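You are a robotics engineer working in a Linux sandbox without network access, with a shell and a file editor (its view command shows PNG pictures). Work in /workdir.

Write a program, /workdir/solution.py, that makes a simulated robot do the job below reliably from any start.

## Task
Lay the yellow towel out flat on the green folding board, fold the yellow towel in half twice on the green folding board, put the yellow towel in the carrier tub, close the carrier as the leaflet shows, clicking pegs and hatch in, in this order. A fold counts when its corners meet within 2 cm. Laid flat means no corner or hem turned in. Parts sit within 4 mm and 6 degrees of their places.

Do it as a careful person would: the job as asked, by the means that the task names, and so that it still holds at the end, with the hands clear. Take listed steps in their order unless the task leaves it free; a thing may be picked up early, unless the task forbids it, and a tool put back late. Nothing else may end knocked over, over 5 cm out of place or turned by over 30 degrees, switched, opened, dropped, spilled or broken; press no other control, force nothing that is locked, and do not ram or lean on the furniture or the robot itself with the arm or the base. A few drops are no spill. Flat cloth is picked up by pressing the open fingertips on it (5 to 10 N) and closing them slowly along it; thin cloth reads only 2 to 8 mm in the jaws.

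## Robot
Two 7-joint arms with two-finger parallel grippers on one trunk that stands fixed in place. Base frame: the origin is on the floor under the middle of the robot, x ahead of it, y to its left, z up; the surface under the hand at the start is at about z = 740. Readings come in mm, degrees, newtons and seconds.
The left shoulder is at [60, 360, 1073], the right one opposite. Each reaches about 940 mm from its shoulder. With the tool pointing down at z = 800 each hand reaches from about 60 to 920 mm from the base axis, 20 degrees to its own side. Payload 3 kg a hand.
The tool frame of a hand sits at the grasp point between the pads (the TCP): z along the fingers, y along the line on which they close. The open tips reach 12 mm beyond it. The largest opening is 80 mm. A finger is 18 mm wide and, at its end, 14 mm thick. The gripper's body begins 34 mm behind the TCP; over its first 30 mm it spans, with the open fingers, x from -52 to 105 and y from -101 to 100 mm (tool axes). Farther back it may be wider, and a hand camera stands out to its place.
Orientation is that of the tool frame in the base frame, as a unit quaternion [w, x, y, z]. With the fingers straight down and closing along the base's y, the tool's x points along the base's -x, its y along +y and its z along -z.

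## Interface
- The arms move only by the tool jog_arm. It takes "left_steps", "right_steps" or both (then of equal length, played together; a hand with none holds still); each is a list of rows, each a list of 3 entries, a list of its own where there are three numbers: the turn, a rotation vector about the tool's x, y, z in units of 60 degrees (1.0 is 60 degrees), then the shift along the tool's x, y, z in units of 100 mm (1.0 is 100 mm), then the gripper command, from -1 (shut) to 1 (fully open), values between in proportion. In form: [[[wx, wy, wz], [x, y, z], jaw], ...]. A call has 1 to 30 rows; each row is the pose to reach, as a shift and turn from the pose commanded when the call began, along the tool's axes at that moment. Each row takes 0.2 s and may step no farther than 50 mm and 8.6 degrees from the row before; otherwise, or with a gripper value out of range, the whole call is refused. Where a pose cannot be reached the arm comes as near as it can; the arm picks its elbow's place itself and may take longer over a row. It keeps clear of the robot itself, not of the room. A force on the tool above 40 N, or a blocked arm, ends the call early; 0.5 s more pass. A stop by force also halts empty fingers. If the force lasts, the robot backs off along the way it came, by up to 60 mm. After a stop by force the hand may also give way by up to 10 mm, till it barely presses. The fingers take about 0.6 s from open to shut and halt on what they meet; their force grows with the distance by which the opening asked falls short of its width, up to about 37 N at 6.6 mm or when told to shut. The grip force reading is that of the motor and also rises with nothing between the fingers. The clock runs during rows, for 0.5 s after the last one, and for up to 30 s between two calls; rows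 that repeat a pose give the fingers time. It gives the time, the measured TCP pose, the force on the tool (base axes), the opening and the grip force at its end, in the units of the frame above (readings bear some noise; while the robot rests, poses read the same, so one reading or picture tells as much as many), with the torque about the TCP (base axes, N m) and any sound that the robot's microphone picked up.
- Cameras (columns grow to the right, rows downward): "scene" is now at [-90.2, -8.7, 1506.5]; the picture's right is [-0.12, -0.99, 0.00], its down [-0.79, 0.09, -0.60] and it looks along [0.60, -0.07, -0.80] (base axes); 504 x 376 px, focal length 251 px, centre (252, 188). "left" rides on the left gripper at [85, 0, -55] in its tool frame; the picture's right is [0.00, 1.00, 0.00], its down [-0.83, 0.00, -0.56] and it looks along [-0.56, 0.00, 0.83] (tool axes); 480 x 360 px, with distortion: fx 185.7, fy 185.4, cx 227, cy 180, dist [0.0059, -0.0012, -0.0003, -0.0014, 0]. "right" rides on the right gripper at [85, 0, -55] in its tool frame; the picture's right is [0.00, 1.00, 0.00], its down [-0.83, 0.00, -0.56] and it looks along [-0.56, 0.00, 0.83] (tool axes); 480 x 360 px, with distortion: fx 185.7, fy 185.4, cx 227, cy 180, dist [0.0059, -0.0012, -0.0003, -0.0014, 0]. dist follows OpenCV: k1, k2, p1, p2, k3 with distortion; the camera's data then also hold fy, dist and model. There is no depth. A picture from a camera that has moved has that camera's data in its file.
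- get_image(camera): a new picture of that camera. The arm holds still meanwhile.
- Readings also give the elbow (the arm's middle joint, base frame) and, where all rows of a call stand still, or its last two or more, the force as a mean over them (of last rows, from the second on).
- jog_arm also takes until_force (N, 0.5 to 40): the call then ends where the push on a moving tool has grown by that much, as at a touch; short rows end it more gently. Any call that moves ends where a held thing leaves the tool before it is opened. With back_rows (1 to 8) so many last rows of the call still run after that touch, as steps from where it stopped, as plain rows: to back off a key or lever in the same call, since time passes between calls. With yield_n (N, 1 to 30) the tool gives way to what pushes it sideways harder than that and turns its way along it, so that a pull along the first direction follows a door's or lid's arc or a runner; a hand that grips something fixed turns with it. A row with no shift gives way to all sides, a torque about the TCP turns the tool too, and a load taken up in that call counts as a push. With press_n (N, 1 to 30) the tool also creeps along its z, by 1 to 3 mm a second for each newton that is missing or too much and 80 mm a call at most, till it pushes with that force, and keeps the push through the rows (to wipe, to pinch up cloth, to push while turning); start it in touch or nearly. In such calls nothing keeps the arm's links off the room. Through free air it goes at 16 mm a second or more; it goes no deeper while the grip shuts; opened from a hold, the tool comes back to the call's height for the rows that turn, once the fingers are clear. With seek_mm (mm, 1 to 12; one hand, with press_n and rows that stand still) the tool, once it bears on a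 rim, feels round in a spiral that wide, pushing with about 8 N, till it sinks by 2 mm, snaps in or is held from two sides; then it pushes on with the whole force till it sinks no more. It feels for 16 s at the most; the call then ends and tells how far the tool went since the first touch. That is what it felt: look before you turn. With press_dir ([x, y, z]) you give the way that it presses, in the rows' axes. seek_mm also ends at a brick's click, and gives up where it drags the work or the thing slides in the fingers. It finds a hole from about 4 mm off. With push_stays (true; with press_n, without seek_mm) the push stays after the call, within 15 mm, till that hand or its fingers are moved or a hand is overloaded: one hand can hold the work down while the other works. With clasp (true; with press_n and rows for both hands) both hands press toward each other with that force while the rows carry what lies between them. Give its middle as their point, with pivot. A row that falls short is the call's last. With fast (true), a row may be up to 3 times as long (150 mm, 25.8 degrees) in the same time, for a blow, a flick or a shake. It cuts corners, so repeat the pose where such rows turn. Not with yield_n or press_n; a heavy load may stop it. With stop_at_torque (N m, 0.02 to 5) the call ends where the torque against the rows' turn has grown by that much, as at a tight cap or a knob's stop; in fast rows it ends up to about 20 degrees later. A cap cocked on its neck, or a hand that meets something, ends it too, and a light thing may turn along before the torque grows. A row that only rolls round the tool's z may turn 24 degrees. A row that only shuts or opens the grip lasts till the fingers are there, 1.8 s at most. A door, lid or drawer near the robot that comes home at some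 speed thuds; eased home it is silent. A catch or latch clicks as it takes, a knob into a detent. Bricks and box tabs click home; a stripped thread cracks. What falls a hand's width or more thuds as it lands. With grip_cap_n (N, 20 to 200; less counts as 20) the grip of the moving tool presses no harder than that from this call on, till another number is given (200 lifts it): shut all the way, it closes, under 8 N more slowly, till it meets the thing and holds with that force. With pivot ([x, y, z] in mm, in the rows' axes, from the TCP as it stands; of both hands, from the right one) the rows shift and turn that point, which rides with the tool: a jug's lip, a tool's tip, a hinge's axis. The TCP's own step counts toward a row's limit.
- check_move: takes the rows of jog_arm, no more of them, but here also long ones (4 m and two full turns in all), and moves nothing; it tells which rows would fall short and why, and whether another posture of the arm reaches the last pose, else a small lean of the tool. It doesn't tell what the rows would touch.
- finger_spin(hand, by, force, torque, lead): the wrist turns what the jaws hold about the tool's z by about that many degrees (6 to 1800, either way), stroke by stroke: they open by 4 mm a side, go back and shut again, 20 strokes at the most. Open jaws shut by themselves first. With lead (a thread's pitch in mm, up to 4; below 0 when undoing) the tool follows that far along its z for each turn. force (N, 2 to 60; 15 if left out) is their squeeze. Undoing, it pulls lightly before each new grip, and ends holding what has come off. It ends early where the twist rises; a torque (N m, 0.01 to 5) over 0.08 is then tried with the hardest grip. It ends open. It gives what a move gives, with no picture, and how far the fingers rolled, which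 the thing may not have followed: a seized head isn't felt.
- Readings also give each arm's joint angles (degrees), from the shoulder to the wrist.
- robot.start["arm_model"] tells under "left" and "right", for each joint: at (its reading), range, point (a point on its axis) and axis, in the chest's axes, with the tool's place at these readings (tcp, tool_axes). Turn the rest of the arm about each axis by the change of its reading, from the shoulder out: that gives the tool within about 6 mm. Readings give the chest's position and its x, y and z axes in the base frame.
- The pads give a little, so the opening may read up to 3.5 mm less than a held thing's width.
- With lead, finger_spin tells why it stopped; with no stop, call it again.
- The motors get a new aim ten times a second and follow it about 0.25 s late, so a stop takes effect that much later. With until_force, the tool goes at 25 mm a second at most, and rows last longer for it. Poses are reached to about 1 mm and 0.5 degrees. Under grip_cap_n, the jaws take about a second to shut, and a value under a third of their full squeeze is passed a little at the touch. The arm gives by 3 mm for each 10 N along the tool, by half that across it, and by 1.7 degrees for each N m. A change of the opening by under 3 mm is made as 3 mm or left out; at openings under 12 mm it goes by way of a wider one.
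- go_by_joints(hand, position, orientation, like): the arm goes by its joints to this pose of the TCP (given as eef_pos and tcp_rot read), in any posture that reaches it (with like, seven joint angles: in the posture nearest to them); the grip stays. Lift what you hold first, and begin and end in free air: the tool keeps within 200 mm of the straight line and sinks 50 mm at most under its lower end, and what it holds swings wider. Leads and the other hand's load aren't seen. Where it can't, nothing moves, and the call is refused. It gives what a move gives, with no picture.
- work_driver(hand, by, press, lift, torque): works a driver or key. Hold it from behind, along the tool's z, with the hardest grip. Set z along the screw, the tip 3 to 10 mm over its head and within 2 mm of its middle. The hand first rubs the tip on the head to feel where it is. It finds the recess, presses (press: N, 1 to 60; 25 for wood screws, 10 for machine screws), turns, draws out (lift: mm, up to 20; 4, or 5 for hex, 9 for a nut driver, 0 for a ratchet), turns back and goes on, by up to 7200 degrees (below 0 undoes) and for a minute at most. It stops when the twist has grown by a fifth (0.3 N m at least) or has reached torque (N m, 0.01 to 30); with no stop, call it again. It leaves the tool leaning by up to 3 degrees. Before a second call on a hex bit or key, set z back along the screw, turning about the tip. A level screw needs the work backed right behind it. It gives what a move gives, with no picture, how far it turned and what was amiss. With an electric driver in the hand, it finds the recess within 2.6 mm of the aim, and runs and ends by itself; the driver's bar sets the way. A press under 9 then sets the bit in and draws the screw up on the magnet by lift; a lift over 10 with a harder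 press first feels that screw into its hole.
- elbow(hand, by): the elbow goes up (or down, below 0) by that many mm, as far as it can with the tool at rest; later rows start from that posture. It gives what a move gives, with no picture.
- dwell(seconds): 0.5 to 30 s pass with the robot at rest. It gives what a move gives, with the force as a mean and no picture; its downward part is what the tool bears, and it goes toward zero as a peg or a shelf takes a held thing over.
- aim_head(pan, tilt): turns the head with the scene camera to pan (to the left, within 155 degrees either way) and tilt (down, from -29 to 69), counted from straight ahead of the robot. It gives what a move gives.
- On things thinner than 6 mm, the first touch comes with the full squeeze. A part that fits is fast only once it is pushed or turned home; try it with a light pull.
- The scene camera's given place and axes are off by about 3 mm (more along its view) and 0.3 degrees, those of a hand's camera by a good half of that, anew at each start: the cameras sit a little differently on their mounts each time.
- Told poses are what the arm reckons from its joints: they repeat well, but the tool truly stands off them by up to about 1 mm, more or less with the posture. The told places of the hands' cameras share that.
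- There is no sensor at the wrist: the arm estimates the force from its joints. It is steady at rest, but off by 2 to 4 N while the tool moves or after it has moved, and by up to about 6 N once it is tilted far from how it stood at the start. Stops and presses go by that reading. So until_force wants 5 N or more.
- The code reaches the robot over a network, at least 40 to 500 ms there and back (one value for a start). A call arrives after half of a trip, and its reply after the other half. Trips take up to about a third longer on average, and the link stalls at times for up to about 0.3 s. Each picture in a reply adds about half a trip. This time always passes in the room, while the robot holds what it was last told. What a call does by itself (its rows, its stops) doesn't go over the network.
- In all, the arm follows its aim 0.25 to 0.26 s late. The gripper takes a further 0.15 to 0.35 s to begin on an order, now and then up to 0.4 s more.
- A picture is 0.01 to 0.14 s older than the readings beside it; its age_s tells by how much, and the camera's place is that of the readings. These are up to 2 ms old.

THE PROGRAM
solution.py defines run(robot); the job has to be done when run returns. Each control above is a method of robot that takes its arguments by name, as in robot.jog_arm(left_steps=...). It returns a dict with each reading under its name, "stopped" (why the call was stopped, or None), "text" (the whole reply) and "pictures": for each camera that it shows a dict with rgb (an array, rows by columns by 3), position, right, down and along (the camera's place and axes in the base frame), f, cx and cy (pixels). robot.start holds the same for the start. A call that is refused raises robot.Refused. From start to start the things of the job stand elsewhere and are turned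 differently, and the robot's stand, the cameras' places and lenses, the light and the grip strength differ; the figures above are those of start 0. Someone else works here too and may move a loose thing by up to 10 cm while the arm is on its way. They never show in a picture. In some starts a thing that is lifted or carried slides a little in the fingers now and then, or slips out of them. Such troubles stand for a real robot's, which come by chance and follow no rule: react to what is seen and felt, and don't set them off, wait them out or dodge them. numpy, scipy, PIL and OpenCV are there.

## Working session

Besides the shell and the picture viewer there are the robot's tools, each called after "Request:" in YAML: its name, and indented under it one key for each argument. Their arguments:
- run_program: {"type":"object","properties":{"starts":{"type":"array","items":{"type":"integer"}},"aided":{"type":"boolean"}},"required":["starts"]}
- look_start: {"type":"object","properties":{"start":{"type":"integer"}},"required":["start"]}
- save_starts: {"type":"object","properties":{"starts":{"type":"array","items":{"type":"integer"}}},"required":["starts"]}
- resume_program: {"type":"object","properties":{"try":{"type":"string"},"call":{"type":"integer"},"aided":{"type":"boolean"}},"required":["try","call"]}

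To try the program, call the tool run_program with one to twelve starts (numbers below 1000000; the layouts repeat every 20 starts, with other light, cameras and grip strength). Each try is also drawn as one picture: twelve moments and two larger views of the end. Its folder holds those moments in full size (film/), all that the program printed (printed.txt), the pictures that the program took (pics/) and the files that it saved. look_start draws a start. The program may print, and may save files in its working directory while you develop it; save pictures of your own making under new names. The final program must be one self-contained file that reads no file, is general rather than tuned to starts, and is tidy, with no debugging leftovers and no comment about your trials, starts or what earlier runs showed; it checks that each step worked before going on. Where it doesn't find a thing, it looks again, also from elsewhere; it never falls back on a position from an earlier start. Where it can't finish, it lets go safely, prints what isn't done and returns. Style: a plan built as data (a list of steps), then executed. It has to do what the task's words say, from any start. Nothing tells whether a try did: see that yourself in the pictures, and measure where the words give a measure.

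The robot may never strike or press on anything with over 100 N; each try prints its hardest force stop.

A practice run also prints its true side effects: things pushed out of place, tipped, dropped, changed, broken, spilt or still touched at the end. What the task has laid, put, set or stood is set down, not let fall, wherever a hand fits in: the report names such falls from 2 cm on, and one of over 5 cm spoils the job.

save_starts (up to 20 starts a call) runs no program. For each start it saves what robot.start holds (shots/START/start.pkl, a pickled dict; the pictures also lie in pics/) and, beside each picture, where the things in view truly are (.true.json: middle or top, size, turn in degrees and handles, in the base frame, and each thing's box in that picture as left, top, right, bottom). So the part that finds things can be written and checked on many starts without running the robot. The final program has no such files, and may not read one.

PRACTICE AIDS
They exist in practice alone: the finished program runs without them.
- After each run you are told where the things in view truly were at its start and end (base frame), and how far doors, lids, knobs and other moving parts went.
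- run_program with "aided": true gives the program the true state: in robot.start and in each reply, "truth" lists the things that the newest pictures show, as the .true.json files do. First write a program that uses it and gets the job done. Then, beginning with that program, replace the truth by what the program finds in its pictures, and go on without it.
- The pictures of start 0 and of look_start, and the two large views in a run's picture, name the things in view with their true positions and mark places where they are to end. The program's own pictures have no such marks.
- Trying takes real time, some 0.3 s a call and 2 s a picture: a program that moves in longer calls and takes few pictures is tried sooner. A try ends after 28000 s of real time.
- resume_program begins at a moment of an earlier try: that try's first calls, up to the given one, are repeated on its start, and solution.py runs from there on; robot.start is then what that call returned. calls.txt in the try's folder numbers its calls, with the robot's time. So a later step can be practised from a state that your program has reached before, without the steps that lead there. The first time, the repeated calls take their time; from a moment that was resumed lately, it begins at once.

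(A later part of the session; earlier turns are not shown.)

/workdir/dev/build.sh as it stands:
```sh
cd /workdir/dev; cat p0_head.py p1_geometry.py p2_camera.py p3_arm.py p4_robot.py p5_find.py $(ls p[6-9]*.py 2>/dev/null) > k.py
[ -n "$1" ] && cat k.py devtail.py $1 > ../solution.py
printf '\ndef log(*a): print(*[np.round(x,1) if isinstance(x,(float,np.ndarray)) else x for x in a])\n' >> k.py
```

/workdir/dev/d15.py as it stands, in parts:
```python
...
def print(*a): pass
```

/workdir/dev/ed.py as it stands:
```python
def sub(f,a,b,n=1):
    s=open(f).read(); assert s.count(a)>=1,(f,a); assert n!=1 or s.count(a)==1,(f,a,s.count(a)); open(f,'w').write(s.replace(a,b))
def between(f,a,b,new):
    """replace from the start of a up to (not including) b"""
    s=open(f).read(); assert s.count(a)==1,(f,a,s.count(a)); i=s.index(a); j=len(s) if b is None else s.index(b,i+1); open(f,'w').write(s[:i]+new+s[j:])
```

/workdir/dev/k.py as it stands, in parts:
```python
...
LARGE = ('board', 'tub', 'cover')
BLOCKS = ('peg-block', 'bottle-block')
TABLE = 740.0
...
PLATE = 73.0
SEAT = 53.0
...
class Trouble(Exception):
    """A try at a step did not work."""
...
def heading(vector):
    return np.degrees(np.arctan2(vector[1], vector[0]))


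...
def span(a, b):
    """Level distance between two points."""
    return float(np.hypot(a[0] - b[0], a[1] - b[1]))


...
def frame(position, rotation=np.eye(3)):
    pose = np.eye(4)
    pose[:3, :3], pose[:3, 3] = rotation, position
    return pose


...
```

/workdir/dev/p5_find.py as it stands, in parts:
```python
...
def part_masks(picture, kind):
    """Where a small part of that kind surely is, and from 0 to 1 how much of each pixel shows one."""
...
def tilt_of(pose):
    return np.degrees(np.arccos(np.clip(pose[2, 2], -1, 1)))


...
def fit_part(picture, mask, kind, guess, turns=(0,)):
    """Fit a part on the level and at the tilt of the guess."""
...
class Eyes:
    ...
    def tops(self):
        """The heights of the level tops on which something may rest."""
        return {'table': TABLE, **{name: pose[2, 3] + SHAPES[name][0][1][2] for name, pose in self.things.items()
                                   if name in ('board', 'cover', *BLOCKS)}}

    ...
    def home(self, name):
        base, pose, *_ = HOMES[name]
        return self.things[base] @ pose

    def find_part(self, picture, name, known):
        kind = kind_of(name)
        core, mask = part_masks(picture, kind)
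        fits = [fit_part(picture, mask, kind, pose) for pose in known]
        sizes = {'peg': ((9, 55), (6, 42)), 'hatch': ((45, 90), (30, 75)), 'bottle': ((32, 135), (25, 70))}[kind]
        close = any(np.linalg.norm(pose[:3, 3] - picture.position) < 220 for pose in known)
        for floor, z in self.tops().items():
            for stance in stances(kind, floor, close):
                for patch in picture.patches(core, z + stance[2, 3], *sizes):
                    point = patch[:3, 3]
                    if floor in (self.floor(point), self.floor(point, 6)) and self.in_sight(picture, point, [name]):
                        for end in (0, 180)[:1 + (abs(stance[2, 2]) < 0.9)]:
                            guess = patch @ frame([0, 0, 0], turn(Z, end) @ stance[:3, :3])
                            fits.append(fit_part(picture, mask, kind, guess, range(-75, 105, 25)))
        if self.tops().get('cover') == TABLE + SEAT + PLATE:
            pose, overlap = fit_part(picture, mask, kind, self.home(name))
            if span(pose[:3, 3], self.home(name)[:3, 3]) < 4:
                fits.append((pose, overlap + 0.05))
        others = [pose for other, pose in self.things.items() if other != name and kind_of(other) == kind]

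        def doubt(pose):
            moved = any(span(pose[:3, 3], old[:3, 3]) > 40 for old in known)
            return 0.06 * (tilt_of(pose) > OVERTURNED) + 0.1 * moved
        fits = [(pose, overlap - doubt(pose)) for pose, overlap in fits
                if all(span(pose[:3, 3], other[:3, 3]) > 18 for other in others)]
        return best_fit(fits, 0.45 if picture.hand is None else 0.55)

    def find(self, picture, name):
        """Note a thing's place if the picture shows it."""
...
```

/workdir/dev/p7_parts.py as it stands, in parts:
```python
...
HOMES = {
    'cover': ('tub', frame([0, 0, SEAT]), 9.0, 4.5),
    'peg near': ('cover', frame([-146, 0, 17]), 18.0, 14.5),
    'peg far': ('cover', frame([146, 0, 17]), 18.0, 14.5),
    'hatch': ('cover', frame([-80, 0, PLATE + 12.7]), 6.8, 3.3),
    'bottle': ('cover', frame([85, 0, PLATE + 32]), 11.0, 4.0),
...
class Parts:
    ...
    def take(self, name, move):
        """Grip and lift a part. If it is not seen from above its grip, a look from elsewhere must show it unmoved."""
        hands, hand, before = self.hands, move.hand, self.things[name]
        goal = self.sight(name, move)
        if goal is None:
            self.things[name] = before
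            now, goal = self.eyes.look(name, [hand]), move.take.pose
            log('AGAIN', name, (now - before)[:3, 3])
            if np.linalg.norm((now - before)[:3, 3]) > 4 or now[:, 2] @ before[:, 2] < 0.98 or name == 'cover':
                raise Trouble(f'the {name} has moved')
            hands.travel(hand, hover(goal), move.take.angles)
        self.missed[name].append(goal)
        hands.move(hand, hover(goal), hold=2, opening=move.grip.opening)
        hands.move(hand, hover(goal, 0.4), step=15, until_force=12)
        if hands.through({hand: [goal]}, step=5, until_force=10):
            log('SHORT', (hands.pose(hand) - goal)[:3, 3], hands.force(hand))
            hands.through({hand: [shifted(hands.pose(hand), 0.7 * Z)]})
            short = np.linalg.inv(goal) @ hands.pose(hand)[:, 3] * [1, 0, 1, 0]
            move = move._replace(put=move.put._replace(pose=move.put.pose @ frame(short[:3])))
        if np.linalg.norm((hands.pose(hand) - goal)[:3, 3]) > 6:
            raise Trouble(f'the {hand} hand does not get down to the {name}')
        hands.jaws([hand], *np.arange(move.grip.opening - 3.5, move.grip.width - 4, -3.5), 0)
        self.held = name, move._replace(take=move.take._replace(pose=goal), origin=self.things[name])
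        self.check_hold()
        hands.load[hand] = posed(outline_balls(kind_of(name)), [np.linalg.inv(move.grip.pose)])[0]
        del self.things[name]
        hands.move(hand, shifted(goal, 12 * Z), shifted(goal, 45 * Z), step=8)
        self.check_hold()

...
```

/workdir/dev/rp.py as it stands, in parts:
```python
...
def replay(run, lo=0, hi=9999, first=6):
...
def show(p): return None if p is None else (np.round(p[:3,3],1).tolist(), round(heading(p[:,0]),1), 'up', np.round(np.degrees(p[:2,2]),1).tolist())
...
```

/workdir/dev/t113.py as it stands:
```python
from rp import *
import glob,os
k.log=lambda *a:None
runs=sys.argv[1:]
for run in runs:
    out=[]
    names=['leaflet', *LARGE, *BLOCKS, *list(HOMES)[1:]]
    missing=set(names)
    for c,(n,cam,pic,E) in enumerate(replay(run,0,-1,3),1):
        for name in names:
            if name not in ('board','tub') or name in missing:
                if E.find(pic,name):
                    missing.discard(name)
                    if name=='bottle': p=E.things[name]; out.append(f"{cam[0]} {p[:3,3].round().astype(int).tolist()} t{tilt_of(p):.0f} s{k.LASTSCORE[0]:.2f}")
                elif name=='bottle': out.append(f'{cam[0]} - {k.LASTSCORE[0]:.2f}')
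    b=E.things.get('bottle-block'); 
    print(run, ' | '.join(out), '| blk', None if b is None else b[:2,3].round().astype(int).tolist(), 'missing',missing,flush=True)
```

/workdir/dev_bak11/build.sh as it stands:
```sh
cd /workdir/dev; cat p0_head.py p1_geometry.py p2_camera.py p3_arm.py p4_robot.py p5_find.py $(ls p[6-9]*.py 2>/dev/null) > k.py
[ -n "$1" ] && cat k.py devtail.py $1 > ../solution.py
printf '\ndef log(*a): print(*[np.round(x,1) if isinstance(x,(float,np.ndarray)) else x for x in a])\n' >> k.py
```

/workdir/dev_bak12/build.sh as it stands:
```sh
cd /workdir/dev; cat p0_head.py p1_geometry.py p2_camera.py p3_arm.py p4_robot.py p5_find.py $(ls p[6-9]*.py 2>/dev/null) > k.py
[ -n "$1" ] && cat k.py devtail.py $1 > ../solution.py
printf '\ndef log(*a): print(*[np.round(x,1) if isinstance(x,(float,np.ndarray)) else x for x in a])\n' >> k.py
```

```bash
cd /workdir/dev; cat > t114.py <<'EOF'
from rp import *
k.log=lambda *a:None
run=sys.argv[1]
names=['leaflet', *LARGE, *BLOCKS, *list(HOMES)[1:]]
orig=k.fit_part
def spy(picture,mask,kind,guess,turns=(0,)):
    r=orig(picture,mask,kind,guess,turns)
    if kind=='bottle' and r[1]>0.3: print('   fit',guess[:3,3].round(),'->',r[0][:3,3].round(),round(tilt_of(r[0])),round(heading(-r[0][:,2])),round(r[1],2))
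    return r
k.fit_part=spy
for c,(n,cam,pic,E) in enumerate(replay(run,int(sys.argv[2]),int(sys.argv[3]),3),1):
    print(n,cam)
    for name in names if c<=3 else ['bottle-block','bottle']:
        E.find(pic,name)
    print('  blk',show(E.things.get('bottle-block')), show(E.things.get('bottle')))
    if 'bottle-block' in E.things:
        core,mask=part_masks(pic,'bottle')
        for e in (-38,38):
            g=E.things['bottle-block']@frame([e,0,64]); r=orig(pic,mask,'bottle',g); print('   socket',g[:3,3].round(),r[0][:3,3].round(),round(r[1],2))
EOF
python3 t114.py 080_start303 344 348; python3 t114.py 080_start308 0 -1;  python3 t114.py 071_start288 0 -1
```

```text
5 scene
   fit [ 736. -263.  757.] -> [ 749. -267.  757.] 90 -15 0.64
   fit [ 736. -263.  757.] -> [ 754. -269.  757.] 90 164 0.45
   fit [ 684. -248.  804.] -> [ 702. -254.  804.] 0 -180 0.61
   fit [ 712. -256.  779.] -> [ 727. -261.  779.] 90 -16 0.63
   fit [ 712. -256.  779.] -> [ 732. -262.  779.] 90 164 0.44
  blk ([679.2, -286.4, 740.0], np.float64(83.4), 'up', [0.0, 0.0]) ([749.5, -267.4, 757.0], np.float64(-15.3), 'up', [-55.3, 15.1])
   socket [ 675. -324.  804.] [ 651. -310.  804.] 0.35
   socket [ 684. -249.  804.] [ 689. -250.  804.] 0.61
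7 left
  blk ([679.2, -286.4, 740.0], np.float64(83.4), 'up', [0.0, 0.0]) ([749.5, -267.4, 757.0], np.float64(-15.3), 'up', [-55.3, 15.1])
   socket [ 675. -324.  804.] [ 675. -324.  804.] 0.0
   socket [ 684. -249.  804.] [ 684. -264.  804.] 0.08
11 right
   fit [ 749. -267.  757.] -> [ 709. -259.  757.] 90 -6 0.76
   fit [ 719. -261.  757.] -> [ 723. -260.  757.] 90 -6 0.71
   fit [ 719. -261.  757.] -> [ 731. -261.  757.] 90 173 0.54
   fit [ 688. -257.  804.] -> [ 686. -255.  804.] 0 -180 0.77
   fit [ 705. -259.  779.] -> [ 711. -258.  779.] 90 -5 0.69
   fit [ 705. -259.  779.] -> [ 721. -259.  779.] 90 175 0.51
  blk ([680.4, -293.0, 740.0], np.float64(82.9), 'up', [0.0, 0.0]) ([723.4, -260.2, 757.0], np.float64(-5.8), 'up', [-57.0, 5.7])
   socket [ 676. -331.  804.] [ 645. -311.  804.] 0.44
   socket [ 685. -255.  804.] [ 685. -255.  804.] 0.77
344 right
   fit [ 723. -260.  757.] -> [ 692. -213.  757.] 90 -58 0.46
   fit [ 714. -224.  757.] -> [ 707. -226.  757.] 90 54 0.75
   fit [ 714. -224.  757.] -> [ 711. -220.  757.] 90 -126 0.6
   fit [ 693. -248.  804.] -> [ 686. -255.  804.] 0 -180 0.82
   fit [ 704. -235.  779.] -> [ 700. -236.  779.] 90 55 0.73
   fit [ 704. -235.  779.] -> [ 707. -230.  779.] 90 -134 0.53
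  blk ([681.6, -293.2, 740.0], np.float64(82.7), 'up', [0.0, 0.0]) ([686.4, -254.8, 804.0], np.float64(57.6), 'up', [0.0, 0.0])
   socket [ 677. -331.  804.] [ 660. -325.  804.] 0.67
   socket [ 686. -256.  804.] [ 687. -255.  804.] 0.81
348 right
   fit [ 686. -255.  804.] -> [ 690. -252.  804.] 0 -180 0.7
   fit [ 738. -221.  757.] -> [ 725. -220.  757.] 90 44 0.79
   fit [ 738. -221.  757.] -> [ 730. -217.  757.] 90 -137 0.59
   fit [ 681. -260.  804.] -> [ 690. -252.  804.] 0 -180 0.7
   fit [ 712. -239.  779.] -> [ 709. -235.  779.] 90 43 0.81
   fit [ 712. -239.  779.] -> [ 714. -230.  779.] 90 -139 0.61
  blk ([681.4, -293.4, 740.0], np.float64(82.8), 'up', [0.0, 0.0]) ([708.9, -234.8, 779.0], np.float64(42.7), 'up', [-42.1, -38.9])
   socket [ 677. -331.  804.] [ 620. -320.  804.] 0.5
   socket [ 686. -256.  804.] [ 689. -253.  804.] 0.86
5 scene
   fit [ 361. -598.  757.] -> [ 361. -605.  757.] 90 -104 0.39
   fit [689. -96. 757.] -> [709. -97. 757.] 90 -8 0.62
   fit [689. -96. 757.] -> [715. -98. 757.] 90 172 0.42
  blk None ([708.9, -96.7, 757.0], np.float64(-8.2), 'up', [-56.7, 8.1])
7 left
   fit [640. -96. 804.] -> [637. -91. 804.] 0 -180 0.7
   fit [ 653. -121.  779.] -> [ 649. -139.  779.] 90 -151 0.76
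   fit [ 653. -121.  779.] -> [ 643. -130.  779.] 90 -123 0.68
  blk ([638.4, -127.6, 740.0], np.float64(90.2), 'up', [0.0, 0.0]) ([648.6, -138.5, 779.0], np.float64(-150.6), 'up', [49.9, 28.1])
   socket [ 639. -166.  804.] [626. -91. 804.] 0.55
   socket [638. -90. 804.] [637. -92. 804.] 0.7
11 right
   fit [ 649. -139.  779.] -> [ 640. -155.  779.] 90 -147 0.49
   fit [639. -85. 804.] -> [635. -86. 804.] 0 -180 0.78
   fit [651. -73. 779.] -> [651. -70. 779.] 90 42 0.65
   fit [651. -73. 779.] -> [656. -66. 779.] 90 -139 0.47
  blk ([634.3, -127.6, 740.0], np.float64(-89.5), 'up', [0.0, 0.0]) ([634.6, -85.8, 804.0], np.float64(52.5), 'up', [0.0, 0.0])
   socket [634. -90. 804.] [634. -86. 804.] 0.79
   socket [ 635. -166.  804.] [ 611. -170.  804.] 0.47
5 scene
   fit [ 438. -241.  830.] -> [ 442. -236.  830.] 90 -91 0.49
   fit [ 438. -241.  830.] -> [ 441. -245.  830.] 90 89 0.49
  blk ([634.6, -121.3, 740.0], np.float64(-90.6), 'up', [0.0, 0.0]) ([441.4, -244.5, 830.0], np.float64(89.2), 'up', [-0.8, -57.3])
   socket [635. -83. 804.] [642. -83. 804.] 0.5
   socket [ 634. -159.  804.] [ 610. -148.  804.] 0.35
7 left
   fit [637. -94. 804.] -> [633. -90. 804.] 0 -180 0.69
   fit [ 650. -119.  779.] -> [ 645. -136.  779.] 90 -150 0.74
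   fit [ 650. -119.  779.] -> [ 639. -127.  779.] 90 -120 0.67
  blk ([635.2, -126.6, 740.0], np.float64(-89.8), 'up', [0.0, 0.0]) ([645.2, -136.1, 779.0], np.float64(-150.5), 'up', [49.9, 28.2])
   socket [635. -89. 804.] [633. -90. 804.] 0.69
   socket [ 635. -165.  804.] [620. -90. 804.] 0.35
11 right
   fit [ 645. -136.  779.] -> [ 632. -171.  779.] 90 -85 0.51
   fit [638. -83. 804.] -> [634. -86. 804.] 0 -180 0.79
   fit [650. -71. 779.] -> [651. -70. 779.] 90 42 0.65
   fit [650. -71. 779.] -> [655. -66. 779.] 90 -139 0.47
  blk ([634.1, -126.1, 740.0], np.float64(-89.9), 'up', [0.0, 0.0]) ([634.4, -85.5, 804.0], np.float64(45.7), 'up', [0.0, 0.0])
   socket [634. -88. 804.] [634. -85. 804.] 0.79
   socket [ 634. -164.  804.] [ 611. -168.  804.] 0.46
```

```bash
cd /workdir/dev; cat > /tmp/e.py <<'EOF'
from ed import *
f='p5_find.py'
sub(f,'''        if self.tops().get('cover') == TABLE + SEAT + PLATE:
            pose, overlap = fit_part(picture, mask, kind, self.home(name))
            if span(pose[:3, 3], self.home(name)[:3, 3]) < 4:
                fits.append((pose, overlap + 0.05))
''','''        for seat, play, trust in self.seats(name):
            pose, overlap = fit_part(picture, mask, kind, seat)
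            if span(pose[:3, 3], seat[:3, 3]) < play and overlap > 0.5:
                fits.append((pose, overlap + trust))
''')
sub(f,'''    def find_part(self, picture, name, known):''','''    def seats(self, name):
        """Where a part is likely to stand, each with its play and how much a fit there is to be preferred."""
        if self.tops().get('cover') == TABLE + SEAT + PLATE:
            yield self.home(name), 4, 0.05
        if name == 'bottle' and 'bottle-block' in self.things:
            for end in (-38, 38):
                yield self.things['bottle-block'] @ frame([end, 0, 64]), 7, 0.15

    def find_part(self, picture, name, known):''')
f='p7_parts.py'
sub(f,'''        if np.linalg.norm((hands.pose(hand) - goal)[:3, 3]) > 6:
            raise Trouble(f'the {hand} hand does not get down''','''        if np.linalg.norm((hands.pose(hand) - goal)[:3, 3]) > 5:
            raise Trouble(f'the {hand} hand does not get down''')
EOF
PYTHONPATH=. python3 /tmp/e.py; sh build.sh
export OMP_NUM_THREADS=1 OPENBLAS_NUM_THREADS=1; cd ../runs; A=$(ls -d 080_*); B=$(ls -d 071_*); cd ../dev; (python3 t113.py $B > /tmp/b.txt 2>&1 &); python3 t113.py $A; sleep 6; cat /tmp/b.txt; python3 t114.py 080_start303 344 348 | grep blk
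```

```text
080_start298 s [691, 40, 757] t90 s0.60 | l [684, 38, 757] t90 s0.80 | r [686, 39, 757] t90 s0.80 | blk [740, -181] missing set()
080_start299 s [789, -409, 757] t90 s0.64 | l - -0.20 | r - 0.26 | blk [733, -269] missing set()
080_start300 s [657, 18, 757] t90 s0.62 | l [658, 13, 757] t90 s0.78 | r [655, 19, 757] t90 s0.84 | blk [652, -252] missing set()
080_start301 s [825, -407, 757] t90 s0.61 | l - -0.08 | r - 0.38 | blk [741, -248] missing set()
080_start302 s [789, 171, 757] t90 s0.65 | l [784, 165, 757] t90 s0.85 | r [784, 169, 757] t90 s0.77 | blk [791, -117] missing set()
080_start303 s [749, -267, 757] t90 s0.64 | l - -0.30 | r [685, -255, 804] t0 s0.82 | blk [680, -293] missing set()
080_start304 s [508, -444, 830] t90 s0.68 | l [780, -154, 757] t90 s0.64 | r [780, -154, 757] t90 s0.79 | blk [747, -288] missing {'peg far'}
080_start305 s [772, 99, 757] t90 s0.59 | l [769, 92, 757] t90 s0.65 | r [772, 97, 757] t90 s0.62 | blk [790, -124] missing {'peg near', 'peg far'}
080_start307 s [808, 95, 757] t90 s0.60 | l [789, 86, 757] t90 s0.58 | r [799, 96, 757] t90 s0.66 | blk None missing {'bottle-block', 'peg far'}
080_start308 s [709, -97, 757] t90 s0.62 | l [637, -92, 804] t0 s0.75 | r [634, -86, 804] t0 s0.94 | blk [634, -128] missing set()
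080_start309 s [649, -118, 757] t90 s0.62 | l [646, -116, 757] t90 s0.80 | r [644, -114, 757] t90 s0.80 | blk [635, -262] missing set()
080_start310 s [719, -147, 757] t90 s0.65 | l [702, -154, 757] t90 s0.86 | r [705, -147, 757] t90 s0.80 | blk [701, -281] missing set()
071_start287 s [796, 107, 757] t90 s0.64 | l [786, 78, 757] t90 s0.58 | r [799, 98, 757] t90 s0.69 | blk None missing {'bottle-block', 'peg far'}
071_start288 s [441, -245, 830] t90 s0.49 | l [633, -90, 804] t0 s0.74 | r [634, -85, 804] t0 s0.94 | blk [634, -126] missing set()
071_start289 s [653, -108, 757] t90 s0.56 | l [644, -117, 757] t90 s0.83 | r [644, -115, 757] t90 s0.78 | blk [635, -262] missing set()
071_start290 s [709, -148, 757] t90 s0.57 | l [703, -152, 757] t90 s0.85 | r [706, -150, 757] t90 s0.81 | blk [702, -283] missing set()
071_start291 s [786, -281, 757] t90 s0.54 | l [781, -291, 757] t90 s0.75 | r [787, -286, 757] t90 s0.86 | blk [687, -218] missing set()
071_start292 s - 0.42 | l - 0.44 | r [763, 68, 757] t90 s0.84 | blk [810, -138] missing set()
071_start293 s [635, -362, 757] t90 s0.71 | l - -0.17 | r [624, -362, 757] t90 s0.79 | blk [643, -208] missing set()
071_start294 s [748, 146, 757] t90 s0.58 | l [738, 142, 757] t90 s0.80 | r [739, 143, 757] t90 s0.84 | blk [759, -156] missing {'peg far'}
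071_start295 s [631, -79, 757] t90 s0.50 | l [628, -84, 757] t90 s0.65 | r [629, -85, 757] t90 s0.77 | blk [635, -318] missing set()
071_start296 s [746, -139, 757] t90 s0.63 | l [731, -148, 757] t90 s0.83 | r [731, -149, 757] t90 s0.86 | blk [683, -317] missing set()
071_start297 s [748, -277, 757] t90 s0.55 | l [741, -274, 757] t90 s0.78 | r [740, -272, 757] t90 s0.81 | blk [634, -219] missing set()
071_start306 s [756, 28, 757] t90 s0.69 | l - -0.04 | r - 0.30 | blk [750, -323] missing set()
  blk ([679.2, -286.4, 740.0], np.float64(83.4), 'up', [0.0, 0.0]) ([749.5, -267.4, 757.0], np.float64(-15.3), 'up', [-55.3, 15.1])
  blk ([679.2, -286.4, 740.0], np.float64(83.4), 'up', [0.0, 0.0]) ([749.5, -267.4, 757.0], np.float64(-15.3), 'up', [-55.3, 15.1])
  blk ([680.4, -293.0, 740.0], np.float64(82.9), 'up', [0.0, 0.0]) ([685.5, -255.5, 804.0], np.float64(82.9), 'up', [0.0, 0.0])
  blk ([681.6, -293.2, 740.0], np.float64(82.7), 'up', [0.0, 0.0]) ([686.6, -254.6, 804.0], np.float64(82.7), 'up', [0.0, 0.0])
  blk ([681.4, -293.4, 740.0], np.float64(82.8), 'up', [0.0, 0.0]) ([690.1, -251.6, 804.0], np.float64(82.8), 'up', [0.0, 0.0])
```

```bash
cd /workdir/dev; sh build.sh d6.py; cat d6.py
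```

```text
def run(robot):
    robot = Spy(robot); job = Job(robot)
    left = job.execute(PLAN)
    if left and len(left) > 6:
        log('NOT DONE', left[0].words); left = job.execute(PLAN[-6:])
    log('END', robot.n, robot.last['time'], [s.words for s in left])
    print(len(left), 'steps left')
```

Request:
run_program:
  starts: [311,312,313,314,315,316,317,319,321,323,326,328]

```text
start 311: the program ran to its end; ended at 856 s after 374 calls; force stops 0; side effects: none; picture: runs/084_start311/film.png
truly, at the start (base frame, mm): yellow towel middle [488.0, -14.0, 764.0], its own corners [[620.0, -151.0, 759.0], [613.0, 154.0, 759.0], [448.0, 19.0, 764.0], [362.0, -145.0, 759.0]], 78% lying open; green folding board top [488.0, -2.0, 756.0], turned 90.0 degrees; carrier tub top [498.0, 328.0, 744.0], turned -90.0 degrees; carrier cover middle [498.0, -337.0, 795.0], turned -90.0 degrees; drinking bottle middle [781.0, -301.0, 757.0], turned 166.0 degrees; cover peg middle [702.0, 113.0, 750.0], turned 134.0 degrees; cover peg middle [690.0, 29.0, 750.0], turned -80.0 degrees; feeding hatch middle [685.0, -250.0, 776.0], turned 90.0 degrees; carrier tub middle [498.0, 328.0, 771.0], turned -90.0 degrees; peg block middle [685.0, 213.0, 751.0], turned -90.0 degrees; green folding board middle [488.0, -2.0, 748.0], turned -90.0 degrees; bottle block middle [685.0, -217.0, 757.0], turned -90.0 degrees; leaflet middle [847.0, 24.0, 873.0], turned -90.0 degrees
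truly, at the end (base frame, mm): yellow towel middle [498.0, 322.0, 761.0], its own corners [[560.0, 396.0, 764.0], [551.0, 402.0, 747.0], [559.0, 408.0, 752.0], [568.0, 393.0, 758.0]], 24% lying open; green folding board top [488.0, -2.0, 756.0], turned 90.0 degrees; carrier cover middle [497.0, 329.0, 848.0], turned -90.0 degrees; drinking bottle middle [582.0, 330.0, 882.0], turned 165.0 degrees; cover peg middle [351.0, 328.0, 802.0], turned 148.0 degrees; feeding hatch middle [417.0, 328.0, 873.0], turned 149.0 degrees
Could not make room for the second fold: the cover has moved.
0 steps left

start 312: the program ran to its end; ended at 748 s after 346 calls; force stops 0; side effects: none; picture: runs/084_start312/film.png
truly, at the start (base frame, mm): yellow towel middle [594.0, 55.0, 764.0], its own corners [[730.0, -78.0, 759.0], [715.0, 226.0, 759.0], [554.0, 87.0, 764.0], [472.0, -79.0, 759.0]], 77% lying open; green folding board top [569.0, 47.0, 756.0], turned 90.0 degrees; carrier tub top [598.0, 378.0, 744.0], turned -90.0 degrees; carrier cover middle [594.0, -311.0, 795.0], turned -88.0 degrees; drinking bottle middle [766.0, 85.0, 757.0], turned -18.0 degrees; cover peg middle [833.0, 81.0, 750.0], turned 85.0 degrees; cover peg middle [849.0, 354.0, 750.0], turned 71.0 degrees; feeding hatch middle [807.0, -169.0, 776.0], turned 90.0 degrees; carrier tub middle [598.0, 378.0, 771.0], turned -90.0 degrees; peg block middle [785.0, 263.0, 751.0], turned -90.0 degrees; bottle block middle [807.0, -136.0, 757.0], turned -90.0 degrees; green folding board middle [569.0, 47.0, 748.0], turned -90.0 degrees
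truly, at the end (base frame, mm): yellow towel middle [592.0, 370.0, 760.0], its own corners [[646.0, 457.0, 758.0], [656.0, 442.0, 747.0], [663.0, 449.0, 750.0], [666.0, 451.0, 756.0]], 25% lying open; green folding board top [569.0, 47.0, 756.0], turned 90.0 degrees; carrier cover middle [598.0, 379.0, 848.0], turned -90.0 degrees; drinking bottle middle [683.0, 379.0, 882.0], turned -151.0 degrees; cover peg middle [452.0, 378.0, 802.0], turned -167.0 degrees; feeding hatch middle [518.0, 379.0, 873.0], turned 126.0 degrees
0 steps left

start 313: the program ran to its end; ended at 787 s after 352 calls; force stops 0; side effects: none; picture: runs/084_start313/film.png
truly, at the start (base frame, mm): yellow towel middle [437.0, -14.0, 764.0], its own corners [[574.0, -147.0, 759.0], [557.0, 158.0, 759.0], [397.0, 18.0, 764.0], [316.0, -149.0, 759.0]], 78% lying open; green folding board top [433.0, 7.0, 756.0], turned 89.0 degrees; carrier tub top [448.0, 328.0, 744.0], turned -90.0 degrees; carrier cover middle [435.0, -386.0, 795.0], turned 175.0 degrees; drinking bottle middle [640.0, -365.0, 757.0], turned -96.0 degrees; cover peg middle [665.0, 61.0, 750.0], turned -74.0 degrees; cover peg middle [638.0, -62.0, 750.0], turned -62.0 degrees; feeding hatch middle [646.0, -242.0, 776.0], turned 94.0 degrees; bottle block middle [644.0, -209.0, 757.0], turned -86.0 degrees; peg block middle [635.0, 213.0, 751.0], turned -90.0 degrees; carrier tub middle [448.0, 328.0, 771.0], turned -90.0 degrees; green folding board middle [433.0, 7.0, 748.0], turned -91.0 degrees; leaflet middle [813.0, -38.0, 873.0], turned -86.0 degrees
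truly, at the end (base frame, mm): yellow towel middle [448.0, 327.0, 762.0], its own corners [[512.0, 401.0, 764.0], [503.0, 400.0, 747.0], [514.0, 401.0, 751.0], [515.0, 403.0, 757.0]], 24% lying open; green folding board top [433.0, 7.0, 756.0], turned 89.0 degrees; carrier cover middle [449.0, 327.0, 848.0], turned -90.0 degrees; drinking bottle middle [534.0, 328.0, 882.0], turned -161.0 degrees; cover peg middle [303.0, 328.0, 802.0], turned 168.0 degrees; feeding hatch middle [369.0, 327.0, 873.0], turned 145.0 degrees
truly, parts that move: door lever turns from 0 (shut) to 40 (open) degrees: -0 at the start, -0 to -0 on the way, -0 at the end
0 steps left

start 314: the program ran to its end; ended at 856 s after 393 calls; force stops 0; side effects: none; picture: runs/084_start314/film.png
truly, at the start (base frame, mm): yellow towel middle [542.0, 79.0, 764.0], its own corners [[674.0, -58.0, 759.0], [667.0, 247.0, 759.0], [502.0, 112.0, 764.0], [416.0, -52.0, 759.0]], 77% lying open; green folding board top [538.0, 98.0, 756.0], turned 90.0 degrees; carrier tub top [548.0, 428.0, 744.0], turned -90.0 degrees; carrier cover middle [537.0, -267.0, 795.0], turned -94.0 degrees; drinking bottle middle [741.0, 155.0, 757.0], turned -9.0 degrees; cover peg middle [783.0, 56.0, 750.0], turned 1.0 degrees; cover peg middle [735.0, -28.0, 750.0], turned -106.0 degrees; feeding hatch middle [757.0, -187.0, 776.0], turned 86.0 degrees; carrier tub middle [548.0, 428.0, 771.0], turned -90.0 degrees; peg block middle [735.0, 313.0, 751.0], turned -90.0 degrees; green folding board middle [538.0, 98.0, 748.0], turned -90.0 degrees; bottle block middle [759.0, -154.0, 757.0], turned -94.0 degrees
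truly, at the end (base frame, mm): yellow towel middle [548.0, 420.0, 761.0], its own corners [[602.0, 504.0, 765.0], [604.0, 499.0, 747.0], [618.0, 498.0, 751.0], [610.0, 504.0, 755.0]], 24% lying open; green folding board top [538.0, 98.0, 756.0], turned 90.0 degrees; carrier cover middle [548.0, 428.0, 848.0], turned -90.0 degrees; drinking bottle middle [632.0, 429.0, 882.0], turned -163.0 degrees; cover peg middle [694.0, 428.0, 802.0], turned 125.0 degrees; cover peg middle [402.0, 428.0, 802.0], turned -170.0 degrees; feeding hatch middle [468.0, 428.0, 873.0], turned 123.0 degrees
Could not click the far peg in: the peg far has moved.
0 steps left

start 315: the program ran to its end; ended at 865 s after 369 calls; force stops 0; side effects: none; picture: runs/084_start315/film.png
truly, at the start (base frame, mm): yellow towel middle [435.0, -76.0, 764.0], its own corners [[565.0, -215.0, 759.0], [562.0, 90.0, 759.0], [396.0, -42.0, 764.0], [307.0, -206.0, 759.0]], 76% lying open; green folding board top [438.0, -102.0, 756.0], turned 90.0 degrees; carrier tub top [448.0, 228.0, 744.0], turned -90.0 degrees; carrier cover middle [430.0, -466.0, 795.0], turned -90.0 degrees; drinking bottle middle [630.0, -101.0, 757.0], turned 175.0 degrees; cover peg middle [641.0, 229.0, 750.0], turned -73.0 degrees; cover peg middle [636.0, -13.0, 750.0], turned -28.0 degrees; feeding hatch middle [635.0, -350.0, 776.0], turned 90.0 degrees; peg block middle [635.0, 113.0, 751.0], turned -90.0 degrees; bottle block middle [635.0, -317.0, 757.0], turned -90.0 degrees; carrier tub middle [448.0, 228.0, 771.0], turned -90.0 degrees; leaflet middle [799.0, -202.0, 873.0], turned -85.0 degrees; green folding board middle [438.0, -102.0, 748.0], turned -90.0 degrees
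truly, at the end (base frame, mm): yellow towel middle [443.0, 225.0, 763.0], its own corners [[501.0, 304.0, 761.0], [498.0, 298.0, 747.0], [512.0, 297.0, 752.0], [497.0, 304.0, 756.0]], 22% lying open; green folding board top [438.0, -102.0, 756.0], turned 90.0 degrees; carrier cover middle [442.0, 230.0, 848.0], turned -91.0 degrees; drinking bottle middle [527.0, 229.0, 882.0], turned -44.0 degrees; cover peg middle [295.0, 230.0, 802.0], turned 168.0 degrees; feeding hatch middle [362.0, 231.0, 873.0], turned 144.0 degrees
truly, parts that move: door lever turns from 0 (shut) to 40 (open) degrees: -0 at the start, -0 to -0 on the way, -0 at the end
0 steps left

start 316: the program ran to its end; ended at 1083 s after 464 calls; force stops 0; side effects: none; picture: runs/084_start316/film.png
truly, at the start (base frame, mm): yellow towel middle [499.0, -77.0, 764.0], its own corners [[635.0, -210.0, 759.0], [620.0, 95.0, 759.0], [459.0, -45.0, 764.0], [378.0, -211.0, 759.0]], 78% lying open; green folding board top [482.0, -107.0, 756.0], turned 89.0 degrees; carrier tub top [498.0, 228.0, 744.0], turned -90.0 degrees; carrier cover middle [493.0, -453.0, 795.0], turned -91.0 degrees; drinking bottle middle [734.0, -164.0, 757.0], turned -4.0 degrees; cover peg middle [710.0, -73.0, 750.0], turned 44.0 degrees; cover peg middle [692.0, 22.0, 750.0], turned -47.0 degrees; feeding hatch middle [685.0, -350.0, 776.0], turned 90.0 degrees; carrier tub middle [498.0, 228.0, 771.0], turned -90.0 degrees; green folding board middle [482.0, -107.0, 748.0], turned -91.0 degrees; peg block middle [685.0, 113.0, 751.0], turned -90.0 degrees; bottle block middle [685.0, -317.0, 757.0], turned -90.0 degrees; leaflet middle [849.0, -30.0, 873.0], turned -90.0 degrees
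truly, at the end (base frame, mm): yellow towel middle [494.0, 223.0, 762.0], its own corners [[557.0, 303.0, 761.0], [559.0, 295.0, 747.0], [572.0, 294.0, 753.0], [560.0, 300.0, 756.0]], 24% lying open; green folding board top [478.0, -113.0, 756.0], turned 89.0 degrees; carrier cover middle [498.0, 229.0, 848.0], turned -90.0 degrees; drinking bottle middle [582.0, 230.0, 882.0], turned -155.0 degrees; cover peg middle [353.0, 229.0, 802.0], turned 80.0 degrees; feeding hatch middle [418.0, 229.0, 873.0], turned 154.0 degrees
truly, parts that move: door lever turns from 0 (shut) to 40 (open) degrees: -0 at the start, -0 to -0 on the way, -0 at the end
Could not click the near peg in: the left hand was stopped (left hand): the held thing left the tool; the commanded pose is now the measured one.
Could not click the near peg in: the left hand was stopped (left hand): the held thing left the tool; the commanded pose is now the measured one.
0 steps left

start 317: the program ran to its end; ended at 816 s after 389 calls; force stops 0; side effects: none; picture: runs/084_start317/film.png
truly, at the start (base frame, mm): yellow towel middle [432.0, -8.0, 764.0], its own corners [[563.0, -146.0, 759.0], [558.0, 159.0, 759.0], [392.0, 25.0, 764.0], [305.0, -138.0, 759.0]], 77% lying open; green folding board top [419.0, 1.0, 756.0], turned 91.0 degrees; carrier tub top [448.0, 328.0, 744.0], turned -90.0 degrees; carrier cover middle [430.0, -334.0, 795.0], turned -91.0 degrees; drinking bottle middle [728.0, -259.0, 757.0], turned 53.0 degrees; cover peg middle [619.0, -54.0, 750.0], turned 20.0 degrees; cover peg middle [628.0, 2.0, 750.0], turned -57.0 degrees; feeding hatch middle [635.0, -250.0, 776.0], turned 90.0 degrees; peg block middle [635.0, 213.0, 751.0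], turned -90.0 degrees; carrier tub middle [448.0, 328.0, 771.0], turned -90.0 degrees; green folding board middle [419.0, 1.0, 748.0], turned -89.0 degrees; leaflet middle [818.0, 34.0, 873.0], turned -88.0 degrees; bottle block middle [635.0, -217.0, 757.0], turned -90.0 degrees
truly, at the end (base frame, mm): yellow towel middle [445.0, 324.0, 762.0], its own corners [[508.0, 406.0, 762.0], [501.0, 402.0, 747.0], [517.0, 402.0, 750.0], [510.0, 403.0, 757.0]], 23% lying open; green folding board top [419.0, 1.0, 756.0], turned 91.0 degrees; carrier cover middle [449.0, 328.0, 848.0], turned -90.0 degrees; drinking bottle middle [534.0, 328.0, 882.0], turned -163.0 degrees; cover peg middle [303.0, 328.0, 802.0], turned -168.0 degrees; feeding hatch middle [369.0, 328.0, 873.0], turned 148.0 degrees
truly, parts that move: door lever turns from 0 (shut) to 40 (open) degrees: -0 at the start, -0 to -0 on the way, -0 at the end
0 steps left

start 319: the program ran to its end; ended at 737 s after 353 calls; force stops 0; side effects: none; picture: runs/084_start319/film.png
truly, at the start (base frame, mm): yellow towel middle [544.0, -45.0, 764.0], its own corners [[680.0, -178.0, 759.0], [665.0, 126.0, 759.0], [504.0, -13.0, 764.0], [422.0, -179.0, 759.0]], 77% lying open; green folding board top [529.0, -61.0, 756.0], turned 90.0 degrees; carrier tub top [548.0, 278.0, 744.0], turned -90.0 degrees; carrier cover middle [536.0, -394.0, 795.0], turned -92.0 degrees; drinking bottle middle [792.0, -394.0, 757.0], turned -50.0 degrees; cover peg middle [743.0, 63.0, 750.0], turned 177.0 degrees; cover peg middle [721.0, -102.0, 750.0], turned -34.0 degrees; feeding hatch middle [735.0, -300.0, 776.0], turned 90.0 degrees; carrier tub middle [548.0, 278.0, 771.0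], turned -90.0 degrees; bottle block middle [735.0, -267.0, 757.0], turned -90.0 degrees; peg block middle [735.0, 163.0, 751.0], turned -90.0 degrees; green folding board middle [529.0, -61.0, 748.0], turned -90.0 degrees; leaflet middle [906.0, -53.0, 873.0], turned -96.0 degrees
truly, at the end (base frame, mm): yellow towel middle [549.0, 277.0, 760.0], its own corners [[613.0, 356.0, 762.0], [608.0, 351.0, 747.0], [617.0, 354.0, 752.0], [625.0, 352.0, 756.0]], 25% lying open; green folding board top [529.0, -61.0, 756.0], turned 90.0 degrees; carrier cover middle [549.0, 280.0, 848.0], turned -90.0 degrees; drinking bottle middle [634.0, 281.0, 882.0], turned -176.0 degrees; feeding hatch middle [469.0, 280.0, 873.0], turned 131.0 degrees
0 steps left

start 321: the program ran to its end; ended at 980 s after 422 calls; force stops 0; side effects: none; picture: runs/084_start321/film.png
truly, at the start (base frame, mm): yellow towel middle [541.0, -67.0, 764.0], its own corners [[672.0, -204.0, 759.0], [666.0, 101.0, 759.0], [501.0, -34.0, 764.0], [415.0, -198.0, 759.0]], 77% lying open; green folding board top [533.0, -49.0, 756.0], turned 90.0 degrees; carrier tub top [548.0, 278.0, 744.0], turned -90.0 degrees; carrier cover middle [489.0, -441.0, 795.0], turned -1.0 degrees; drinking bottle middle [801.0, -411.0, 757.0], turned 103.0 degrees; cover peg middle [838.0, 141.0, 750.0], turned 162.0 degrees; cover peg middle [725.0, -133.0, 750.0], turned 121.0 degrees; feeding hatch middle [745.0, -279.0, 776.0], turned 97.0 degrees; carrier tub middle [548.0, 278.0, 771.0], turned -90.0 degrees; peg block middle [735.0, 163.0, 751.0], turned -90.0 degrees; bottle block middle [741.0, -246.0, 757.0], turned -83.0 degrees; green folding board middle [533.0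, -49.0, 748.0], turned -90.0 degrees; leaflet middle [912.0, -125.0, 873.0], turned -95.0 degrees
truly, at the end (base frame, mm): yellow towel middle [547.0, 272.0, 762.0], its own corners [[611.0, 348.0, 765.0], [603.0, 352.0, 747.0], [619.0, 354.0, 752.0], [618.0, 348.0, 758.0]], 23% lying open; green folding board top [533.0, -49.0, 756.0], turned 90.0 degrees; carrier cover middle [553.0, 282.0, 848.0], turned -90.0 degrees; drinking bottle middle [637.0, 282.0, 882.0], turned -179.0 degrees; cover peg middle [406.0, 282.0, 802.0], turned -167.0 degrees; feeding hatch middle [473.0, 282.0, 873.0], turned 138.0 degrees
Could not set the cover on the tub: the cover does not go in.
Could not click the far peg in: the peg far is not in the jaws as it should be.
0 steps left

start 323: the program ran to its end; ended at 699 s after 336 calls; force stops 0; side effects: none; picture: runs/084_start323/film.png
truly, at the start (base frame, mm): yellow towel middle [494.0, -95.0, 764.0], its own corners [[630.0, -228.0, 758.0], [615.0, 76.0, 759.0], [454.0, -63.0, 764.0], [372.0, -229.0, 759.0]], 77% lying open; green folding board top [470.0, -97.0, 756.0], turned 89.0 degrees; carrier tub top [498.0, 228.0, 744.0], turned -90.0 degrees; carrier cover middle [474.0, -508.0, 795.0], turned -167.0 degrees; drinking bottle middle [687.0, -255.0, 790.0], turned -97.0 degrees; cover peg middle [694.0, 270.0, 750.0], turned 5.0 degrees; cover peg middle [772.0, 200.0, 750.0], turned 0.0 degrees; feeding hatch middle [679.0, -326.0, 776.0], turned 83.0 degrees; carrier tub middle [498.0, 228.0, 771.0], turned -90.0 degrees; peg block middle [685.0, 113.0, 751.0], turned -90.0 degrees; green folding board middle [470.0, -97.0, 748.0], turned -91.0 degrees; bottle block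 middle [682.0, -293.0, 757.0], turned -97.0 degrees; leaflet middle [847.0, -103.0, 873.0], turned -87.0 degrees
truly, at the end (base frame, mm): yellow towel middle [499.0, 225.0, 760.0], its own corners [[547.0, 312.0, 772.0], [553.0, 302.0, 747.0], [561.0, 308.0, 752.0], [567.0, 310.0, 757.0]], 25% lying open; green folding board top [470.0, -97.0, 756.0], turned 89.0 degrees; carrier cover middle [497.0, 230.0, 848.0], turned -90.0 degrees; drinking bottle middle [582.0, 230.0, 882.0], turned -53.0 degrees; cover peg middle [352.0, 229.0, 802.0], turned -169.0 degrees; feeding hatch middle [417.0, 230.0, 873.0], turned 64.0 degrees
0 steps left

start 326: the program ran to its end; ended at 803 s after 361 calls; force stops 0; side effects: none; picture: runs/084_start326/film.png
truly, at the start (base frame, mm): yellow towel middle [537.0, -95.0, 764.0], its own corners [[665.0, -235.0, 759.0], [666.0, 70.0, 759.0], [498.0, -61.0, 764.0], [408.0, -223.0, 759.0]], 76% lying open; green folding board top [538.0, -102.0, 756.0], turned 90.0 degrees; carrier tub top [548.0, 228.0, 744.0], turned -90.0 degrees; carrier cover middle [553.0, -537.0, 795.0], turned -176.0 degrees; drinking bottle middle [743.0, 16.0, 757.0], turned 135.0 degrees; cover peg middle [774.0, 193.0, 750.0], turned 43.0 degrees; cover peg middle [741.0, -111.0, 750.0], turned -50.0 degrees; feeding hatch middle [751.0, -356.0, 776.0], turned 93.0 degrees; peg block middle [735.0, 113.0, 751.0], turned -90.0 degrees; carrier tub middle [548.0, 228.0, 771.0], turned -90.0 degrees; green folding board middle [538.0, -102.0, 748.0], turned -90.0 degrees; leaflet middle [921.0, -74.0, 873.0], turned -87.0 degrees; bottle block middle [750.0, -323.0, 757.0], turned -87.0 degrees
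truly, at the end (base frame, mm): yellow towel middle [546.0, 229.0, 760.0], its own corners [[610.0, 306.0, 763.0], [608.0, 301.0, 747.0], [613.0, 309.0, 751.0], [619.0, 306.0, 757.0]], 24% lying open; green folding board top [538.0, -102.0, 756.0], turned 90.0 degrees; carrier cover middle [549.0, 228.0, 848.0], turned -89.0 degrees; drinking bottle middle [633.0, 229.0, 882.0], turned -3.0 degrees; cover peg middle [402.0, 227.0, 802.0], turned 170.0 degrees; feeding hatch middle [469.0, 228.0, 873.0], turned 135.0 degrees
truly, parts that move: door lever turns from 0 (shut) to 40 (open) degrees: -0 at the start, -0 to -0 on the way, -0 at the end
0 steps left

start 328: the program ran to its end; ended at 832 s after 387 calls; force stops 0; side effects: none; picture: runs/084_start328/film.png
truly, at the start (base frame, mm): yellow towel middle [435.0, 110.0, 764.0], its own corners [[575.0, -19.0, 759.0], [550.0, 285.0, 759.0], [394.0, 141.0, 764.0], [317.0, -28.0, 759.0]], 77% lying open; green folding board top [438.0, 98.0, 756.0], turned 90.0 degrees; carrier tub top [448.0, 428.0, 744.0], turned -90.0 degrees; carrier cover middle [437.0, -243.0, 795.0], turned -91.0 degrees; drinking bottle middle [635.0, -87.0, 790.0], turned -90.0 degrees; cover peg middle [703.0, 370.0, 750.0], turned -170.0 degrees; cover peg middle [649.0, 187.0, 750.0], turned -170.0 degrees; feeding hatch middle [635.0, -158.0, 776.0], turned 90.0 degrees; carrier tub middle [448.0, 428.0, 771.0], turned -90.0 degrees; peg block middle [635.0, 313.0, 751.0], turned -90.0 degrees; leaflet middle [802.0, 29.0, 873.0], turned -95.0 degrees; bottle block middle [635.0, -125.0, 757.0], turned -90.0 degrees; green folding board middle [438.0, 98.0, 748.0], turned -90.0 degrees
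truly, at the end (base frame, mm): yellow towel middle [446.0, 425.0, 761.0], its own corners [[514.0, 498.0, 767.0], [507.0, 497.0, 747.0], [516.0, 504.0, 752.0], [518.0, 497.0, 758.0]], 24% lying open; green folding board top [438.0, 98.0, 756.0], turned 90.0 degrees; carrier cover middle [447.0, 428.0, 848.0], turned -90.0 degrees; drinking bottle middle [531.0, 428.0, 882.0], turned -36.0 degrees; cover peg middle [302.0, 428.0, 802.0], turned -153.0 degrees; feeding hatch middle [367.0, 428.0, 873.0], turned 110.0 degrees
Could not click the far peg in: the peg far is not in the jaws as it should be.
0 steps left
```

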